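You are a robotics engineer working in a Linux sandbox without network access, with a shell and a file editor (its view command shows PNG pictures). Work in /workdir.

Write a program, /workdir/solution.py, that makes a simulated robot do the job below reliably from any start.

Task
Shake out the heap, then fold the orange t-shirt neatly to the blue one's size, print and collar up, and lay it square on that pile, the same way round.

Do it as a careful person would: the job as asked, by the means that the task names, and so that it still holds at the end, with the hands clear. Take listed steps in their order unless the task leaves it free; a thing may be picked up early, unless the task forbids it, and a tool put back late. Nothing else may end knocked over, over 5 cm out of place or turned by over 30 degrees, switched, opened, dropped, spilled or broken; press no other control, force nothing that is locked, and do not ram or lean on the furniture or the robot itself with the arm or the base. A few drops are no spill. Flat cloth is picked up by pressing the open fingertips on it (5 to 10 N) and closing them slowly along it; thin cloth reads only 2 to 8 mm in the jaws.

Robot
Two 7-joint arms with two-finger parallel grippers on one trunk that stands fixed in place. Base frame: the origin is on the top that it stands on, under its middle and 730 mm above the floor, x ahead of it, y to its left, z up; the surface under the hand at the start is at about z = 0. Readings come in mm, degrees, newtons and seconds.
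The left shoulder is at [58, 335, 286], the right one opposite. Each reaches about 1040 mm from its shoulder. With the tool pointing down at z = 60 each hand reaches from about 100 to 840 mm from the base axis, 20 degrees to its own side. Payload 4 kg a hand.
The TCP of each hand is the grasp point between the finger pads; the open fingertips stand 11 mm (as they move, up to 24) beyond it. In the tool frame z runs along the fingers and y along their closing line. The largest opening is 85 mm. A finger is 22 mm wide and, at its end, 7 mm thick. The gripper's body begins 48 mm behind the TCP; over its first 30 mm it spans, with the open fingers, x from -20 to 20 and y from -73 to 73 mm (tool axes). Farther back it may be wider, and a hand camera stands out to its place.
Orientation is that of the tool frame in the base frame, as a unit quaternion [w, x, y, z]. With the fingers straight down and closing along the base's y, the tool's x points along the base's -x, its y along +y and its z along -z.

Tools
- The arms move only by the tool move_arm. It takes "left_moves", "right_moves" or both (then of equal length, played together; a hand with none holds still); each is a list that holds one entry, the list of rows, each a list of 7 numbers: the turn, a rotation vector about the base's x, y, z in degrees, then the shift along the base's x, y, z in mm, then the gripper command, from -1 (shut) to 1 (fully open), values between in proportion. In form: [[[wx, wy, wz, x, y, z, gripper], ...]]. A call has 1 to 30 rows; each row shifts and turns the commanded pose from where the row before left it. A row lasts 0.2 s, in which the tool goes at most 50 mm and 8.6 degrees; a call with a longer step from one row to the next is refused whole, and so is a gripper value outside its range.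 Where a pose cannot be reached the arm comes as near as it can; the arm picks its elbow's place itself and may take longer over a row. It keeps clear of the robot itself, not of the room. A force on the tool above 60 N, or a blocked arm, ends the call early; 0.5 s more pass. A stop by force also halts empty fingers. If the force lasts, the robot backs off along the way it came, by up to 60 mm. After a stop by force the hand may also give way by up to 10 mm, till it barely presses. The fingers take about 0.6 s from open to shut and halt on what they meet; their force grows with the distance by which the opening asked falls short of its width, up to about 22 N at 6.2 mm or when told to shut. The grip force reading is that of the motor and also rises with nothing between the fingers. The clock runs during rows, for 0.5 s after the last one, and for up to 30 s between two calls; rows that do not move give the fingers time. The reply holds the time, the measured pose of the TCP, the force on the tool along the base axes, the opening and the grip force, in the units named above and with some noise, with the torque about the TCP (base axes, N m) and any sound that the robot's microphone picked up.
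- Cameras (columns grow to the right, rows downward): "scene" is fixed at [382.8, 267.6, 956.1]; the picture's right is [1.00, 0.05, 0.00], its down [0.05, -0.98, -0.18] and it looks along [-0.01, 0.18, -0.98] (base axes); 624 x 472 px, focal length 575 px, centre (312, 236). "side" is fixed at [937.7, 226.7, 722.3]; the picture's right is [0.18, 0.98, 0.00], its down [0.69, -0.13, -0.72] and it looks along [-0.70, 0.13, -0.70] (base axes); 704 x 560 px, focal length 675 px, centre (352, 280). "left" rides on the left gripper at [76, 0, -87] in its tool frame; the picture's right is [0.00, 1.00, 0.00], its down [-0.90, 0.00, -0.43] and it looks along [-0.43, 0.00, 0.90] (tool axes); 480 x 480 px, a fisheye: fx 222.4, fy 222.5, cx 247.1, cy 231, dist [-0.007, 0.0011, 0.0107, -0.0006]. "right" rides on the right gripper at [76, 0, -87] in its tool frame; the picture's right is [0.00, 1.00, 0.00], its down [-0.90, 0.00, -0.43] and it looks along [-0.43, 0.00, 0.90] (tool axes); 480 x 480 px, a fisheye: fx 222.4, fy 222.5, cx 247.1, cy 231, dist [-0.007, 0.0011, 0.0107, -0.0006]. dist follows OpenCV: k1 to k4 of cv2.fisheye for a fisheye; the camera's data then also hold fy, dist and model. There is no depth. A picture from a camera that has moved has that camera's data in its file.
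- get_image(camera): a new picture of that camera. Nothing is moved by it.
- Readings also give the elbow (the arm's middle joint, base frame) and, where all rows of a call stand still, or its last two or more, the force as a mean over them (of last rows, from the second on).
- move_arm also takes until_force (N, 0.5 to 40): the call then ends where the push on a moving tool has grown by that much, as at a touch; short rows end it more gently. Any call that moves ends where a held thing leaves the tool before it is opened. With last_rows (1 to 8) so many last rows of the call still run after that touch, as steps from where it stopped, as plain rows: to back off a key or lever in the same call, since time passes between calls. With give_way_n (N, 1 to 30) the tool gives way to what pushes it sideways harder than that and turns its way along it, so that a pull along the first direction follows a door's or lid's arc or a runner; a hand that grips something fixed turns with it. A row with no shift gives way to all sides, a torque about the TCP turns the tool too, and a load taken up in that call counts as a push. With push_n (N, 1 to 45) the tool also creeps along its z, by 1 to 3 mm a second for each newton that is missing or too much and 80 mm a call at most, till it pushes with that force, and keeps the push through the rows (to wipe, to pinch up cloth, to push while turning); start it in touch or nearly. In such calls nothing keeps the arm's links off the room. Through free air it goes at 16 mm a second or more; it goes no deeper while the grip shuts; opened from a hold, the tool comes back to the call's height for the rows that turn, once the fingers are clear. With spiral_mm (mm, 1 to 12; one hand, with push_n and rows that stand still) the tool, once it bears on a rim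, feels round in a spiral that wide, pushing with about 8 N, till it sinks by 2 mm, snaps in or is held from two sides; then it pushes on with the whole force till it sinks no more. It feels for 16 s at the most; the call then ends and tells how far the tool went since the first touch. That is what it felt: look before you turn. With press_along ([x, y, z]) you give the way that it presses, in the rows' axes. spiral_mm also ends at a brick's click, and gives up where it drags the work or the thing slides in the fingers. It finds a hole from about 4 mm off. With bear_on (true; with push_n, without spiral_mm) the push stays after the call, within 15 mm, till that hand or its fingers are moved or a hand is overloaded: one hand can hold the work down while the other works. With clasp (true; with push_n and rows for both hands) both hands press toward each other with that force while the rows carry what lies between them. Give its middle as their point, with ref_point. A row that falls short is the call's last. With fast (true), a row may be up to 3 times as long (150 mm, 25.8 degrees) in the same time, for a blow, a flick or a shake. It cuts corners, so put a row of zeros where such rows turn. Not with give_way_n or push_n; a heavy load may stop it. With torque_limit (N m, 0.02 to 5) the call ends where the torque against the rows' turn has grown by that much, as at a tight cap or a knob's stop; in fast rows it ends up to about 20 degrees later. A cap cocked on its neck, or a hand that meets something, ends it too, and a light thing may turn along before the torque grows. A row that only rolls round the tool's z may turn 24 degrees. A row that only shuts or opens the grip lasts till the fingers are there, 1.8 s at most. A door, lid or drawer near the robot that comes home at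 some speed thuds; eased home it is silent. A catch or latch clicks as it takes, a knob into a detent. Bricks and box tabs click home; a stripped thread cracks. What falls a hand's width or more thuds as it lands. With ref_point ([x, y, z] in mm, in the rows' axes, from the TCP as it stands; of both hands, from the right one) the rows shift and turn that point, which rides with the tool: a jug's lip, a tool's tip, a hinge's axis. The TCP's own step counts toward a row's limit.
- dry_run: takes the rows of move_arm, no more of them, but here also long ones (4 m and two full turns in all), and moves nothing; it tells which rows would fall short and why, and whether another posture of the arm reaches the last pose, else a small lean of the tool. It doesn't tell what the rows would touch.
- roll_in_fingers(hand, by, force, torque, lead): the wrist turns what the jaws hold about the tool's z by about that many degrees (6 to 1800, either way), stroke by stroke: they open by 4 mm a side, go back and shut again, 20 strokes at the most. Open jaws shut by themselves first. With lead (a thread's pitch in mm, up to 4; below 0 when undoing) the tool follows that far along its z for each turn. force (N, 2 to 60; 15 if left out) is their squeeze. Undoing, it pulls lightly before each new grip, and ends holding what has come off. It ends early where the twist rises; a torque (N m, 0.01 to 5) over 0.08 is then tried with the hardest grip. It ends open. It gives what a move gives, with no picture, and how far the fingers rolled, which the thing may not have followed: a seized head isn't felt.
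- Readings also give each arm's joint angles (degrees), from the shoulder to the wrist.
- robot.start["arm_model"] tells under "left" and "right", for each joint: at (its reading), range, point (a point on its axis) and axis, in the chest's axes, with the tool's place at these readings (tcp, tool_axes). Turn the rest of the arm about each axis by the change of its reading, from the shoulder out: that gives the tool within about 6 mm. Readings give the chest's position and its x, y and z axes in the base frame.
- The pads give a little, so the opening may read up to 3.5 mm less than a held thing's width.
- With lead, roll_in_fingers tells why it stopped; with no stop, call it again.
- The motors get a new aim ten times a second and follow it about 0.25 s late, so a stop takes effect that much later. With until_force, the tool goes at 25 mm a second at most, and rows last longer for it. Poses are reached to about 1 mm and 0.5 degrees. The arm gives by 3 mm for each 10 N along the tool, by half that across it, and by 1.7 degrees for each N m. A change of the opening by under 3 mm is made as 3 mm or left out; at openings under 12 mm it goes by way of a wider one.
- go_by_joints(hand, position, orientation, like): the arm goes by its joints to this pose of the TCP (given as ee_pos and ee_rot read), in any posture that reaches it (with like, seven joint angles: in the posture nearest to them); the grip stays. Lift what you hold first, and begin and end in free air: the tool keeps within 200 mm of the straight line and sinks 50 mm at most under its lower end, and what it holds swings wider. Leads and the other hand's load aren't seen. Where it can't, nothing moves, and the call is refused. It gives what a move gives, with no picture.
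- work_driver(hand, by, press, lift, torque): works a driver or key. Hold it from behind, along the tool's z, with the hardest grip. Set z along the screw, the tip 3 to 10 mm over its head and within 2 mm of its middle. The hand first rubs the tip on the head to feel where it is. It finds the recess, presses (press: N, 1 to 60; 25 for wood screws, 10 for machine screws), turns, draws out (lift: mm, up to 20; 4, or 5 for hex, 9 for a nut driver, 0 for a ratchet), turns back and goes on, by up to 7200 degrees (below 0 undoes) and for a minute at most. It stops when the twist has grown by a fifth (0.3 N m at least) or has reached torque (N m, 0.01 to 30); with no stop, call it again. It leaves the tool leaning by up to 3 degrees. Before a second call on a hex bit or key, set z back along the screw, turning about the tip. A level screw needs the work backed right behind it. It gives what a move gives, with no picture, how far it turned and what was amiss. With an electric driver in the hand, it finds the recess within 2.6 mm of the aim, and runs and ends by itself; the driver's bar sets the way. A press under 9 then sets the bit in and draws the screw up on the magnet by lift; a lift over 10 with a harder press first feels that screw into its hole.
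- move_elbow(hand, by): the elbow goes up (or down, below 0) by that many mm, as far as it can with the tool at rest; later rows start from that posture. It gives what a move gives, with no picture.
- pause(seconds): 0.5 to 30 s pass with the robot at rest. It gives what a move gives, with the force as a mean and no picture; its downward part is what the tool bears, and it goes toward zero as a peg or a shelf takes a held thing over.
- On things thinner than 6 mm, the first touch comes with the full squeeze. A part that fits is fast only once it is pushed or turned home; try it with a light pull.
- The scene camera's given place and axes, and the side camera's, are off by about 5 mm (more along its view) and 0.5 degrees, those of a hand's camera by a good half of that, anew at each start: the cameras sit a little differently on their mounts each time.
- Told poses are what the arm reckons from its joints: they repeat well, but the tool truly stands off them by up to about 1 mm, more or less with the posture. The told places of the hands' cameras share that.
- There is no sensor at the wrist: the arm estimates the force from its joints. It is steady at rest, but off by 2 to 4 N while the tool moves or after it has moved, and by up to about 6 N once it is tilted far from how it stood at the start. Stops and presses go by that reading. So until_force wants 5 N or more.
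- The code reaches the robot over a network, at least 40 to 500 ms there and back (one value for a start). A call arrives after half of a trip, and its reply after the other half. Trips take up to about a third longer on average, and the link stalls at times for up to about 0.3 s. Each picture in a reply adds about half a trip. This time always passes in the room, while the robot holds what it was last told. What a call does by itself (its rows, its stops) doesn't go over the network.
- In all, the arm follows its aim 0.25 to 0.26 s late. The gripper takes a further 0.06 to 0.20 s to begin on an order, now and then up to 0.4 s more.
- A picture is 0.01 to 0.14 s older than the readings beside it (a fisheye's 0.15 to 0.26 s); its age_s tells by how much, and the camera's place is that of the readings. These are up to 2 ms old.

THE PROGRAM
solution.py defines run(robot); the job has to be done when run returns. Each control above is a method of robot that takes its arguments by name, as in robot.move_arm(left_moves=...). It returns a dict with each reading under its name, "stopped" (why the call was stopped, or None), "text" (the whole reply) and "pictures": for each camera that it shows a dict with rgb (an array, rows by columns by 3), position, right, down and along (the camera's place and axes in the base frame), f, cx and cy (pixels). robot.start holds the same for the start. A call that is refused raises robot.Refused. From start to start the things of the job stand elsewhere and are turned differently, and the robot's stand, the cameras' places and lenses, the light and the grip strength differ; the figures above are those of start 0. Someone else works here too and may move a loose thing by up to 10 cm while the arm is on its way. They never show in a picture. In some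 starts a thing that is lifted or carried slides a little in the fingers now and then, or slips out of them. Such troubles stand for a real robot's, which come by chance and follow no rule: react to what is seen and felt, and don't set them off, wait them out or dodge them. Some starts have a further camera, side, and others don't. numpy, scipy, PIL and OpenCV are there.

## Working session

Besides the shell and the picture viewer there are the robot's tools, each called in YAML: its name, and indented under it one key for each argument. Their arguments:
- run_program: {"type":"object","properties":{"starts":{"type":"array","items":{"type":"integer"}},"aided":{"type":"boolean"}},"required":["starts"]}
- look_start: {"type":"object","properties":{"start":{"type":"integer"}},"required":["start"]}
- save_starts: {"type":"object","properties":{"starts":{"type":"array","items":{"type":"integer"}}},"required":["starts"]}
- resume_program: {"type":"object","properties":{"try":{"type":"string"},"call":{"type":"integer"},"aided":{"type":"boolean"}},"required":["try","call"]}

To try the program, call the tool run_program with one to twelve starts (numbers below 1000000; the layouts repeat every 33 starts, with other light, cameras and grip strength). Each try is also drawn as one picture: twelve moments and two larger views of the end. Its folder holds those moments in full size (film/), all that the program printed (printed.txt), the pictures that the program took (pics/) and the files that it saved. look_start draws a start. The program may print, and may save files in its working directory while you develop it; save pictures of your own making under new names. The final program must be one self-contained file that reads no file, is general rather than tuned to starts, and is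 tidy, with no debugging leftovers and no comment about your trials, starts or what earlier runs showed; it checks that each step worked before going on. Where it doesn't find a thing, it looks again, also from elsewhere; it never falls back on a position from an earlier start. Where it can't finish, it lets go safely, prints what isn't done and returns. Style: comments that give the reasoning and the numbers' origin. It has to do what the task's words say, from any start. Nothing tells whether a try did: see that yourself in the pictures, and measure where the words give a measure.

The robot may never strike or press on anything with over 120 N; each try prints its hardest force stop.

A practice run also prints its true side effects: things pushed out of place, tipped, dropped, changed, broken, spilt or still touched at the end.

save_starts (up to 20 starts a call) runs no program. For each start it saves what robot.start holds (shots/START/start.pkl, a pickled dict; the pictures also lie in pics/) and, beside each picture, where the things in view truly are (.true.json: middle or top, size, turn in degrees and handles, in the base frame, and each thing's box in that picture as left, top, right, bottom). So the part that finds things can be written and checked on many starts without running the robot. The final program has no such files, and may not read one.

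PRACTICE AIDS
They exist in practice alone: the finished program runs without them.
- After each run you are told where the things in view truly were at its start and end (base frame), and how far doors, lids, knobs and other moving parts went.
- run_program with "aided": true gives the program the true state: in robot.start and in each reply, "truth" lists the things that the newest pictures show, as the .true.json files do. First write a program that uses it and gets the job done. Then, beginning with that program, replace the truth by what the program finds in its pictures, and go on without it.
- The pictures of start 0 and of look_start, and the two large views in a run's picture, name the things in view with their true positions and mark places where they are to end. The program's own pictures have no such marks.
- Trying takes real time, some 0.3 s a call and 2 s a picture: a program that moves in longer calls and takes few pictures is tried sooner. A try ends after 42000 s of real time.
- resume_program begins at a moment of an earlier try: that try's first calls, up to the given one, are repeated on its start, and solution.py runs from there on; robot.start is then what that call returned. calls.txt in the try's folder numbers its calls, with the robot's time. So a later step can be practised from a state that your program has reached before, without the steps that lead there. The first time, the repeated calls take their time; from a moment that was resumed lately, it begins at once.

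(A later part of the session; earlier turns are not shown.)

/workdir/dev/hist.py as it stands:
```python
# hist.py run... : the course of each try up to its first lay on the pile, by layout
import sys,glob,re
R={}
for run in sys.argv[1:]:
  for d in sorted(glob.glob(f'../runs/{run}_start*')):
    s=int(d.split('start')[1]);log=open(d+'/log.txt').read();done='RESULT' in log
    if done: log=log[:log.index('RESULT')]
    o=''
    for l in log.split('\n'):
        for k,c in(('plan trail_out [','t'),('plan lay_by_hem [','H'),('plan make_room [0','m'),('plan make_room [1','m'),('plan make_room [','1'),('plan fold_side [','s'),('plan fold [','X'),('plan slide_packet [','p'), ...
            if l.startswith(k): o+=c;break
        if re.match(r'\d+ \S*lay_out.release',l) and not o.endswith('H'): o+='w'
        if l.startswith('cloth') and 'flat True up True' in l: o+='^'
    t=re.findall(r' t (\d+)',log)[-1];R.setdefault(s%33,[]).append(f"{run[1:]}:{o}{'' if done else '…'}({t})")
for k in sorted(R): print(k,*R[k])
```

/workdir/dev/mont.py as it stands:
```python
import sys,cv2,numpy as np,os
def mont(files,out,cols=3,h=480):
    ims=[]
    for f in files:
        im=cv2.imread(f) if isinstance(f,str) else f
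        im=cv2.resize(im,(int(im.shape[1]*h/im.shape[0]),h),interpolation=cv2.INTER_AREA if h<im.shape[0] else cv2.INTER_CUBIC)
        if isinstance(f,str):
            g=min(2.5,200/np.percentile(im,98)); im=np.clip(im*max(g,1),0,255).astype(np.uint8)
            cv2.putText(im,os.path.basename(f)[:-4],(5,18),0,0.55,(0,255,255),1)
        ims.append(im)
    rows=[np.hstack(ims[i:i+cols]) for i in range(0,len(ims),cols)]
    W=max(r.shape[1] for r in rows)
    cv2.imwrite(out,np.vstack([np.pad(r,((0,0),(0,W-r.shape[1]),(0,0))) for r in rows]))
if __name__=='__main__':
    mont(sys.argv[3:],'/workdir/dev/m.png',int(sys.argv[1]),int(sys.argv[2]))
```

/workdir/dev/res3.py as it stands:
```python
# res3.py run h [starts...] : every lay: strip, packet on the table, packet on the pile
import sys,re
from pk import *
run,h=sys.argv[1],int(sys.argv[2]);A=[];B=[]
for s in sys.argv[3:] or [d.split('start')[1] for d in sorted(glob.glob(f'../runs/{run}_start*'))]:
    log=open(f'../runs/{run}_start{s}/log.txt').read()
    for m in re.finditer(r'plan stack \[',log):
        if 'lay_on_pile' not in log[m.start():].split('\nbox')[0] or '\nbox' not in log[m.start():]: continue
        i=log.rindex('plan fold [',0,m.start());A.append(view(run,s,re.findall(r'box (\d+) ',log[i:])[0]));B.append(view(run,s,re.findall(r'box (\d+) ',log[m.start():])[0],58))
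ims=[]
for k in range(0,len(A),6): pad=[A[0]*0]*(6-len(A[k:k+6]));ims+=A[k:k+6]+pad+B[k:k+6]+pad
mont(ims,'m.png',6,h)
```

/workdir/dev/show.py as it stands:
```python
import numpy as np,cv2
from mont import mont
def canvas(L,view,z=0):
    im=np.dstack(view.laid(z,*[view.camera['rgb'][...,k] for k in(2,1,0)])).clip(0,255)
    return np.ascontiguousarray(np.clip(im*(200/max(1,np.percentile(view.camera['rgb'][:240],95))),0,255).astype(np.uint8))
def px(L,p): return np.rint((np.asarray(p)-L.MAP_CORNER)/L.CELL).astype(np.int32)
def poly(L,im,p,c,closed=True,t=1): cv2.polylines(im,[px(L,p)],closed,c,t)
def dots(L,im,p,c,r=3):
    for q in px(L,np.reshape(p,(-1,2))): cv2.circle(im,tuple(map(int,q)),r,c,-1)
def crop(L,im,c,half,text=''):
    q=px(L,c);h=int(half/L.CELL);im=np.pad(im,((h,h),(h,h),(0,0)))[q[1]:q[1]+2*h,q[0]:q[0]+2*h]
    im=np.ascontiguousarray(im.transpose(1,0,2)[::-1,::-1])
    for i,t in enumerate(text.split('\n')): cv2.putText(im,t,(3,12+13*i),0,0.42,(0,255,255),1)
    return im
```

```bash
cd /workdir/dev; export OMP_NUM_THREADS=1; python hist.py 015; python tr.py 015 | cut -c1-220; grep -H "RESULT\|SETBACK\|CHECK\|Error" ../runs/015_*/log.txt | sed 's/.*015_start//; s/.log.txt//' | cut -c1-150; python res3.py 015 300 | tail -20
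```

```text
3 15:twtwwH^HsssmXP(413)
4 15:twHssmmsXP!ttwt…(417)
6 15:twHsssXpP(292)
9 15:ttwwH^HssXP(294)
13 15:twwHssmsX!ttwwHss…(481)
16 15:ttwwHssmXP(288)
18 15:twwHssXpP(294)
20 15:tw1twHssXpP!ttwH…(437)
21 15:twwH^HssXpP(314)
22 15:twwH^HsssX!twHHHtt…(529)
25 15:twHsssXpP(242)
28 15:twwH^m^Hssmssss!twwH^m^m…(566)
300 [0,13] rot   0 T 203x221 pr -3 fold -1 px-12 pc155 pf 66 hem 195 189 | P 200x210 side  2 pr  2 fold  1 pc156 pf 54 hem 192 191 off   2   4 w 8.4 10.5 7.6 8.8
300:SETBACK the arms have no room for the next step
300:RESULT misfit 16 off [2,4] turn 2 [200,210] out 6 full 0.98 print 156
300:CHECK passed
300:SETBACK forced
301:SETBACK the shirt is not folded neatly
301:SETBACK the arms have no room for the next step
303:SETBACK the arms have no room for the next step
303:RESULT misfit 10 off [-2,3] turn -1 [186,217] out 3 full 0.96 print 154
303:CHECK passed
303:SETBACK forced
306:RESULT misfit 18 off [-3,-3] turn -4 [199,214] out 3 full 0.98 print 160
306:CHECK passed
306:SETBACK forced
310:SETBACK the shirt is not folded neatly
313:RESULT misfit 44 off [6,1] turn 14 [172,212] out 5 full 0.94 print 148
313:SETBACK the folded shirt does not lie square on the pile
315:SETBACK the arms have no room for the next step
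315:RESULT misfit 16 off [7,-4] turn 2 [187,209] out 4 full 0.96 print 159
315:CHECK passed
315:SETBACK forced
317:SETBACK the arms have no room for the next step
317:SETBACK the shirt is not folded neatly
318:SETBACK the arms have no room for the next step
318:RESULT misfit 18 off [-4,8] turn -2 [185,213] out 7 full 0.96 print 158
318:CHECK passed
318:SETBACK forced
319:SETBACK the fingers hold no cloth
322:SETBACK the arms have no room for the next step
322:RESULT misfit 12 off [2,-2] turn 1 [185,212] out 5 full 0.97 print 146
322:CHECK passed
322:SETBACK forced
325:SETBACK a side does not stay foldedTraceback (most recent call last):
  File "/workdir/dev/tr.py", line 24, in <module>
    C=meas(f'{d}/look_{int(n1):03d}.pkl',54,ba,fr);w=re.findall(r'lay_on_pile.carry .*? w(\S+) .*? w(\S+)',b)[-1];w0=re.findall(r'lay_on_pile.pinch .*? w(\S+) .*? w(\S+)',b)[-1]
  File "/workdir/dev/tr.py", line 11, in meas
    ends=[u[(u>0)&(sd*s>b.size[0]/2-35)&(sd*s<b.size[0]/2-12)].max()+b.size[1]/2 for sd in(-1,1)]
          ~~~~~~~~~~~~~~~~~~~~~~~~~~~~~~~~~~~~~~~~~~~~~~~~~~~~~~~~^^
    return umr_maximum(a, axis, None, out, keepdims, initial, where)
ValueError: zero-size array to reduction operation maximum which has no identity
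```

View /workdir/dev/m.png

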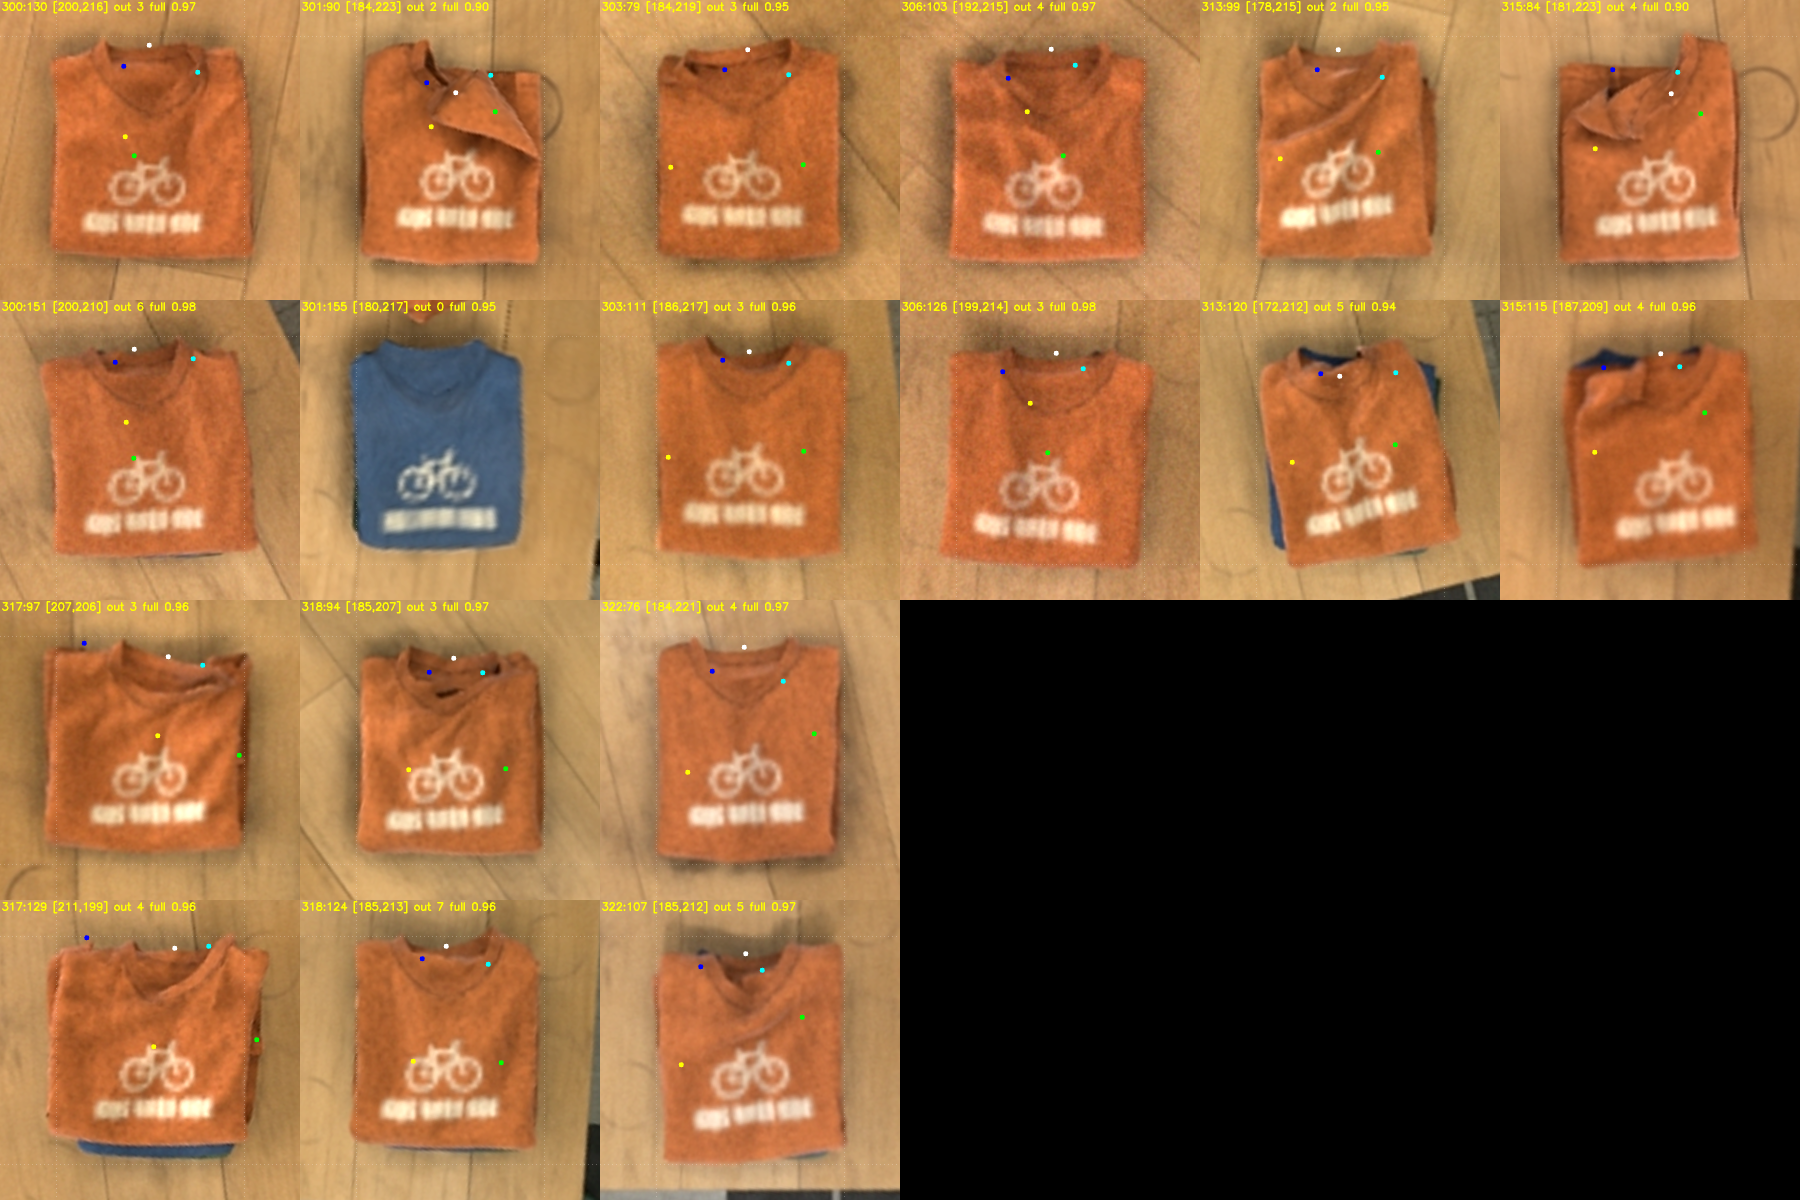

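```bash
cd /workdir/dev; export OMP_NUM_THREADS=1; cat tr.py | cut -c1-330; cat sn2.py | cut -c1-300; cat tz.py | cut -c1-250; cat seq.py | cut -c1-250; ls ../runs/015_start303/pics | tail -30 | tr '\n' ' '
```

```text
# tr.py run... : transfers: tilts of print, fold, sides before and after; hem; grips
import sys,glob,re,numpy as np,cv2,pickle
from seq import *
from scipy.stats import siegelslopes
def meas(f,z,way,frame=None):
    D=load(f);V=D['V'];m=L.agreed(V,'orange',z,D['table']);b=L.Box(m,way);pr=L.print_on(V,'orange',z,m)
    o,ax=frame or (b.centre,b.axis);q=L.local(L.MAP_XY[pr],b.centre,b.axis);lo=np.percentile(q[:,1],3)
    t=q[q[:,1]<lo+24];sl=np.polyfit(t[:,0],t[:,1],1)
    t=q[np.abs(q[:,1]-np.polyval(sl,q[:,0]))<14];sl=np.polyfit(t[:,0],t[:,1],1)
    s,u=L.local(L.outline(m),b.centre,b.axis).T;k=(u<0)&(np.abs(s)<.4*b.size[0]);fs=siegelslopes(u[k],s[k])[0]
    ends=[u[(u>0)&(sd*s>b.size[0]/2-35)&(sd*s<b.size[0]/2-12)].max()+b.size[1]/2 for sd in(-1,1)]
    turn=L.wrap(L.bearing(b.axis)-L.bearing(ax));T=D['T'];P=L.local(np.array(T['own_corners']+[T['neck']])[:,:2],b.point(0,-.5),b.axis);P[:2]=P[:2][np.argsort(P[:2,0])]
    return dict(b=b,side=turn,pr=turn+np.degrees(sl[0]),fold=turn+np.degrees(fs),px=q[:,0].mean(),pc=b.size[1]/2-q[:,1].mean(),pf=b.size[1]/2+q[:,1].mean(),P=P,ends=ends,off=L.local(b.centre,o,ax),D=D)
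R=[]
for run in sys.argv[1:]:
  for d in sorted(glob.glob(f'../runs/{run}_start*')):
    log=open(d+'/log.txt').read()
    for m in re.finditer(r'plan stack (\[\S+)',log):
        a,b=log[:m.start()],log[m.start():]
        if 'lay_on_pile' not in b.split('\nbox')[0] or '\nbox' not in b or run=='013' and 'RESULT' in a: continue
        n0,_,ax=re.findall(r'box (\d+) (\S+) (\S+)',a)[-1];n1=re.findall(r'box (\d+) ',b)[0];b=b[:b.index('\nbox')]
        A=meas(f'{d}/look_{int(n0):03d}.pkl',12,L.toward(float(ax)));B=A['D']['B'];pl=re.findall(r'\npile \d+ (\S+) off (\S+) (\S+)',a)[-1]
        ba=L.toward(B['yaw']+90);fr=(L.placed(eval(pl[1]),np.array(B['centre'][:2]),ba),L.toward(B['yaw']+90+float(pl[2])))
        C=meas(f'{d}/look_{int(n1):03d}.pkl',54,ba,fr);w=re.findall(r'lay_on_pile.carry .*? w(\S+) .*? w(\S+)',b)[-1];w0=re.findall(r'lay_on_pile.pinch .*? w(\S+) .*? w(\S+)',b)[-1]
        turn=L.wrap(L.bearing(fr[1])-float(ax))
        print(d.split('start')[1],m[1].ljust(6),'rot%4.0f'%turn,'T %3.0fx%3.0f pr%3.0f fold%3.0f px%3.0f pc%3.0f pf%3.0f hem %3.0f %3.0f'%(*A['b'].size,A['pr'],A['fold'],A['px'],A['pc'],A['pf'],*A['P'][:2,1]),
          '| P %3.0fx%3.0f side%3.0f pr%3.0f fold%3.0f pc%3.0f pf%3.0f hem %3.0f %3.0f off %3.0f %3.0f'%(*C['b'].size,C['side'],C['pr'],C['fold'],C['pc'],C['pf'],*C['P'][:2,1],*C['off']),'w',*w0,*w)
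        for X in(A,C): del X['D'];X['size']=X['b'].size;del X['b']
        R.append((run,d.split('start')[1],eval(m[1]),turn,A,C))
pickle.dump(R,open('tr.pkl','wb'))
# sn2.py run cols h half_mm "calls-substring" start... : fixed cameras' snapshots cropped round the true shirt
import os,sys,glob,re,cv2,json,numpy as np
from mont import mont
run,cols,h,half=sys.argv[1],*map(int,sys.argv[2:5]);idx=eval(sys.argv[5]);ims=[]
for s in sys.argv[6:]:
    at={}
    for l in open(f'../runs/{run}_start{s}/log.txt'):
        if re.match(r'\d+ ',l): n=int(l.split()[0])
        if '#T' in l: p=l.split();at[n]=np.mean(eval(p[1])+[eval(p[2])],0)
    gi=[int(l.split()[0]) for l in open(f'../runs/{run}_start{s}/calls.txt') if 'get_image' in l];al=[f for f in sorted(glob.glob(f'../runs/{run}_start{s}/pics/*.png')) if '/000_' not in f];assert len(gi)==len(al),(len(gi),len(al))
    cs=[at[max(k for k in at if k<=n+5)] for n,f in zip(gi,al) if '_side' in f or '_scene' in f]
    fs=sorted(glob.glob(f'../runs/{run}_start{s}/pics/*_s[ic]*.png'));fs=[f for f in fs if '/000_' not in f];per=2 if any('side' in f for f in fs) else 1
    for i in idx:
      for j in range(per):
        try: f,c=fs[i*per+j],cs[i*per+j]
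        except IndexError: continue
        if os.environ.get('C','s') not in f[-10:] and per==2: continue
        k=json.load(open(f[:-4]+'.json')) if os.path.exists(f[:-4]+'.json') else json.load(open(sorted(glob.glob(os.path.dirname(f)+'/*'+f[f.rindex('_'):-4]+'.json'))[0]))
        im=cv2.imread(f);r=c-k['position'];z=r@k['along'];u,v=int(k['cx']+k['f']*(r@k['right'])/z),int(k['cy']+k['f']*(r@k['down'])/z);n=int(half*k['f']/z)
        im=np.clip(im*min(2.5,max(1,210/np.percentile(im,97))),0,255).astype(np.uint8)
        im=cv2.warpAffine(im,np.array([[h/2/n,0,(n-u)*h/2/n],[0,h/2/n,(n-v)*h/2/n]]),(h,h),flags=cv2.INTER_CUBIC);cv2.putText(im,s+':'+f.split('/')[-1][:6],(3,14),0,.45,(0,255,255));ims.append(im)
mont(ims,'m.png',cols,h)
import sys,glob,pickle,re
run=sys.argv[1]
for d in sorted(glob.glob(f'../runs/{run}_start*')):
    out=[];last=None
    for f in sorted(glob.glob(d+'/look_*.pkl')):
        T=pickle.load(open(f,'rb'))['T']
        if not T: continue
        k=(T['lies_open'],T['top_z'])
        if k!=last: out.append('%s:%.2f/%d'%(f[-7:-4],*k))
        last=k
    print(d.split('start')[1],*out[-9:])
import sys,pickle,glob,numpy as np,lib as L
from show import *
def load(f):
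    d=pickle.load(open(f,'rb'));V=[]
    for p,c in d['views']:
        v=L.View(p);v.layers['clear']=c-.5;V.append(v)
    d['V']=V;d['table']=np.unpackbits(d['table'])[:L.MAP_XY[...,0].size].reshape(L.MAP_XY.shape[:2])>0;return d
def tile(f,half=320,z=5,k=0):
    d=load(f);T=d['T'];im=canvas(L,d['V'][k],z)
    if T:
        for p,c in zip(T['own_corners']+[T['neck']],[(255,0,0),(255,255,0),(0,255,0),(0,255,255),(255,255,255)]):dots(L,im,p[:2],c,3 if half>250 else 1)
        c=T['centre'][:2]
    else:
        m=L.agreed(d['V'],'orange',5,d['table']);c=L.MAP_XY[m].mean(0) if m.any() else L.MIDDLE
    return crop(L,im,c,half,f.split('start')[1].replace('/look_',':')[:-4]+' t%d'%d['t']+(' %.2f'%T['lies_open'] if T else '')),T
if __name__=='__main__':
    run,cols,h=sys.argv[1],int(sys.argv[2]),int(sys.argv[3]);ims=[]
    for s in sys.argv[4:]:
        row=[];last=None
        for f in sorted(glob.glob(f'../runs/{run}_start{s}/look_*.pkl'))[2:]:
            im,T=tile(f);q=np.array(T['own_corners']) if T else np.random.rand(1)*1e5
            if last is not None and np.abs(q-last).max()>12:row.append(im)
            last=q
        ims+=row+[im*0]*(-len(row)%cols)
    mont(ims,'m.png',cols,h)
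133_scene.json 133_scene.png 136_left.json 136_left.png 137_right.json 137_right.png 140_left.json 140_left.png 141_right.json 141_right.png 151_left.json 151_left.png 152_right.json 152_right.png 161_right.json 161_right.png 175_left.json 175_left.png 176_right.json 176_right.png 185_left.json 185_left.png 186_right.json 186_right.png 195_left.json 195_left.png 210_left.json 210_left.png 211_right.json 211_right.png 
```

```bash
cd /workdir/dev; export OMP_NUM_THREADS=1; sed -i "s/if 'lay_on_pile' not in b.split('\\\\nbox')\[0\] or/if 'lay_on_pile' not in b.split('\\\\nbox')[0] or 'RESULT' not in b and 'start317' not in d or/" tr.py; python tr.py 015 | cut -c1-220; python tz.py 015; for s in 300 303 306 317 318 322 315 313; do echo $s $(ls ../runs/015_start$s/pics/*_s[ic]*.png | grep -v /000_ | sed 's/.*\///; s/.png//' | tr '\n' ' '); done
```

```text
300 [0,13] rot   0 T 203x221 pr -3 fold -1 px-12 pc155 pf 66 hem 195 189 | P 200x210 side  2 pr  2 fold  1 pc156 pf 54 hem 192 191 off   2   4 w 8.4 10.5 7.6 8.8
303 [0,0]  rot   0 T 157x222 pr  1 fold  2 px-22 pc155 pf 67 hem 192 191 | P 186x217 side -1 pr -2 fold -3 pc154 pf 63 hem 197 195 off  -1   3 w 8.4 8.8 7.2 7.9
306 [0,8]  rot  -0 T 148x218 pr  9 fold-18 px-12 pc 99 pf120 hem  34 101 | P 199x214 side -4 pr -5 fold -5 pc160 pf 54 hem 189 197 off  -4  -3 w 7.2 8.8 6.5 6.8
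313 [0,4]  rot  -0 T 185x226 pr  7 fold  1 px-16 pc151 pf 74 hem 186 181 | P 172x212 side 14 pr 16 fold  9 pc148 pf 64 hem 190 173 off   7   0 w 7.3 44.9 6.3 44.9
315 [0,4]  rot  -0 T 182x232 pr  4 fold  2 px  2 pc164 pf 67 hem 197 194 | P 187x209 side  2 pr  5 fold  4 pc158 pf 50 hem 196 193 off   7  -4 w 8.8 8.3 8.0 7.2
317 [0,1]  rot   0 T 212x210 pr  5 fold -1 px  0 pc153 pf 57 hem 208 190 | P 211x199 side -2 pr  1 fold  0 pc149 pf 50 hem 202 197 off  -1  12 w 9.4 10.1 7.4 9.0
318 [0,8]  rot  -1 T 185x216 pr  2 fold -1 px-14 pc157 pf 59 hem 186 184 | P 185x213 side -2 pr  1 fold -5 pc158 pf 55 hem 187 183 off  -4   8 w 8.2 7.9 7.3 7.3
322 [0,2]  rot   0 T 216x199 pr 20 fold -5 px-50 pc 90 pf109 hem  58 127 | P 185x212 side  1 pr  6 fold  5 pc146 pf 65 hem 195 189 off   2  -2 w 9.6 8.3 9.0 8.0
300 087:0.95/29 096:0.78/32 104:0.76/31 112:0.55/46 119:0.55/45 130:0.29/37 151:0.29/74 164:0.20/86 172:0.40/50
301 064:0.75/37 079:0.53/37 090:0.25/64 112:0.24/90 126:0.18/96 134:0.26/57 143:0.39/43 155:0.43/31 163:0.38/52
303 079:0.27/45 089:0.27/42 111:0.27/76 124:0.18/91 132:0.48/39 145:0.56/33 154:0.52/35 162:0.42/38 176:0.63/38
306 083:0.74/41 091:0.55/43 103:0.27/46 126:0.29/76 140:0.18/99 148:0.41/51 157:0.37/45 171:0.53/33 181:0.83/25
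310 078:0.61/42 086:0.57/41 096:0.29/55 108:0.33/40 117:0.41/51 131:0.65/31 145:0.72/28 157:0.90/35 165:0.72/39
313 071:0.73/37 080:0.52/35 086:0.51/36 099:0.26/39 120:0.25/89 133:0.19/86 141:0.39/52 154:0.50/25 169:0.77/47
315 065:0.73/47 074:0.52/47 084:0.26/62 093:0.26/59 115:0.27/91 130:0.21/84 139:0.35/47 148:0.38/59 161:0.59/38
317 077:0.75/33 086:0.57/33 097:0.28/64 107:0.29/60 129:0.29/93 142:0.20/88 152:0.31/48 161:0.40/46 174:0.48/40
318 083:0.53/43 094:0.27/59 103:0.27/54 124:0.28/75 138:0.20/80 146:0.37/48 155:0.45/38 167:0.48/41 180:0.65/36
319 085:0.56/40 093:0.55/39 101:0.43/51 113:0.47/41 124:0.77/40 137:0.78/34 149:0.79/37 157:0.40/46 168:0.38/49
322 085:0.27/37 107:0.27/84 121:0.21/72 129:0.36/50 138:0.36/49 151:0.54/36 164:0.70/36 174:0.91/32 185:0.94/27
325 108:0.58/38 116:0.59/28 125:0.59/32 134:0.58/32 146:0.32/44 158:0.64/27 174:0.70/32 187:0.90/27 195:0.92/29
300 158_side 159_scene 172_side 173_scene 175_side 176_scene 178_side 179_scene 181_side 182_scene
303 098_side 099_scene 123_side 124_scene 126_side 127_scene 129_side 130_scene 132_side 133_scene
306 123_side 124_scene 137_side 138_scene 140_side 141_scene 143_side 144_scene 146_side 147_scene
317 118_side 119_scene 143_side 144_scene 146_side 147_scene 149_side 150_scene 152_side 153_scene
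318 115_side 116_scene 139_side 140_scene 142_side 143_scene 145_side 146_scene 148_side 149_scene
322 091_side 092_scene 116_side 117_scene 119_side 120_scene 122_side 123_scene 125_side 126_scene
315 105_side 106_scene 127_side 128_scene 130_side 131_scene 133_side 134_scene 136_side 137_scene
313 122_side 123_scene 136_side 137_scene 139_side 140_scene 142_side 143_scene 145_side 146_scene
```

```bash
cd /workdir/dev; export OMP_NUM_THREADS=1; C=side python sn2.py 015 6 300 170 "[0,3,4]" 300 303 306 317 318 322 315 313
```

```text
(no output)
```

View /workdir/dev/m.png

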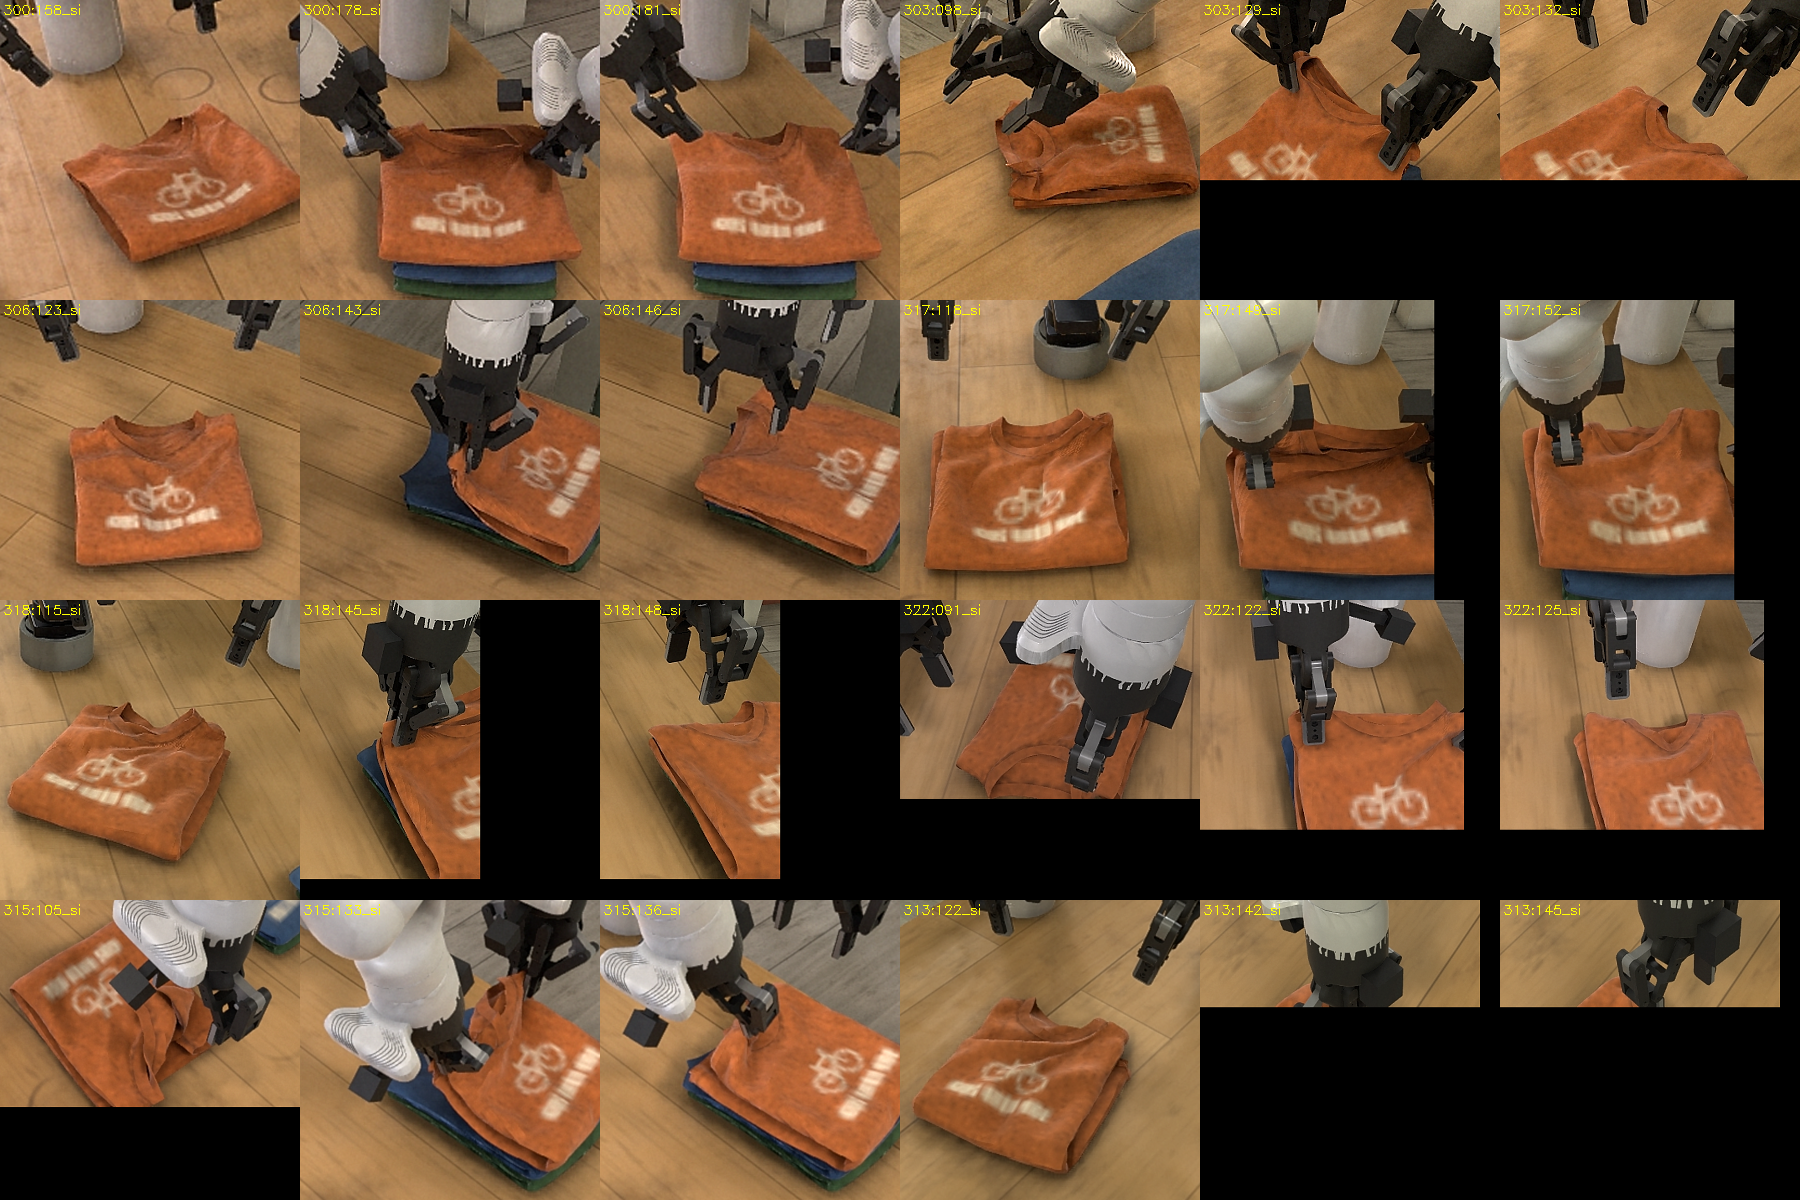

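```bash
cd /workdir/dev; export OMP_NUM_THREADS=1; python sf.py 015 | cut -c1-330; grep -n "SETBACK" -B14 ../runs/015_start319/log.txt | grep -v "#q\|#T" | cut -c1-170; python seq.py 015 9 200 319 325 317
```

```text
300 | 35 | [192,436] | flat L[156,155,153,216,174] R[160,155,155,213,162] nk+0 | [1,0] L[110,106,100,99,97] R[159,154,154,212,163] nk+0 | [0,0] L[90,99,100,101,100] R[160,154,155,212,160] nk-3 | [2,0] L[89,98,100,101,100] R[90,91,89,88,88] nk-1
301 | 35 | [188,215] | flat L[158,161,161,200,188] R[162,161,160,185,174] nk+0 | [0,0] L[157,158,160,198,184] R[159,123,91,91,95] nk-1
303 | 35 | [181,434] | flat L[160,160,161,196,184] R[161,159,159,196,192] nk+0 | [2,0] L[154,154,156,195,179] R[89,90,90,88,90] nk+2 | [1,0] L[146,112,89,89,91] R[88,90,90,88,91] nk+1 | [1,0] L[85,89,91,90,90] R[88,89,89,88,90] nk+1
306 | 35 | [177,219] | flat L[159,155,155,220,166] R[157,156,153,174,189] nk+0 | [3,0] L[92,96,97,89,92] R[155,155,154,174,187] nk-2
310 | 35 | [178,216] | flat L[155,156,156,185,196] R[161,155,155,207,169] nk+0 | [2,0] L[149,151,152,183,193] R[99,100,98,94,91] nk+1
313 | 35 | [181,213] | flat L[158,157,158,198,192] R[160,158,156,186,170] nk+0 | [2,0] L[88,93,95,94,90] R[159,155,153,185,167] nk-1
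315 | 35 | [178,215] | flat L[160,157,157,187,184] R[159,157,158,180,163] nk+0 | [2,0] L[157,154,154,185,183] R[97,99,95,90,88] nk+0
317 | 35 | [186,214] | flat L[163,158,159,193,176] R[167,162,158,221,173] nk+0 | [2,1] L[93,95,94,94,97] R[161,160,158,220,169] nk+0
318 | 35 | [177,212] | flat L[156,155,154,208,156] R[158,154,153,230,177] nk+0 | [3,0] L[89,93,92,93,91] R[155,152,153,230,175] nk+0
319 | 35 | [187,207] | flat L[154,154,154,203,148] R[159,154,154,224,181] nk+0 | [3,0] L[150,150,151,201,146] R[87,92,89,91,88] nk+1
322 | 35 | [183,428] | flat L[160,160,158,189,181] R[157,159,159,190,180] nk+0 | [3,0] L[87,88,87,87,88] R[154,157,158,188,182] nk+0 | [1,0] L[87,88,87,88,89] R[153,123,92,92,92] nk+1 | [0,0] L[86,89,89,89,90] R[89,91,92,91,91] nk+1
225-box 85 [291,551] -145 [186,208] out 4 full 0.95
226-pile 85 [198,220] off [-6,-3] -3.4
227-box 85 [423,184] -39 [193,431] out 9 full 0.97
228-plan fold [0] 7/7
229-86 pinch.touch_down [14] t 245.1 real 2469 | [625,126] z70.7 F[0,-2,0] w55.6 | [513,-8] z68.7 F[-1,0,-1] w54.9 
232-87 pinch.touch_down [10] t 247.8 real 2502 | [625,126] z24.0 F[-2,-1,6] w56.0 | [513,-7] z24.3 F[-1,-1,6] w55.6 
235-88 make_fold.pinch [8] t 250.1 real 2549 | [606,141] z29.2 F[1,-1,6] w6.8 | [496,8] z30.2 F[2,0,5] w0.0 
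238:SETBACK the fingers hold no cloth
```

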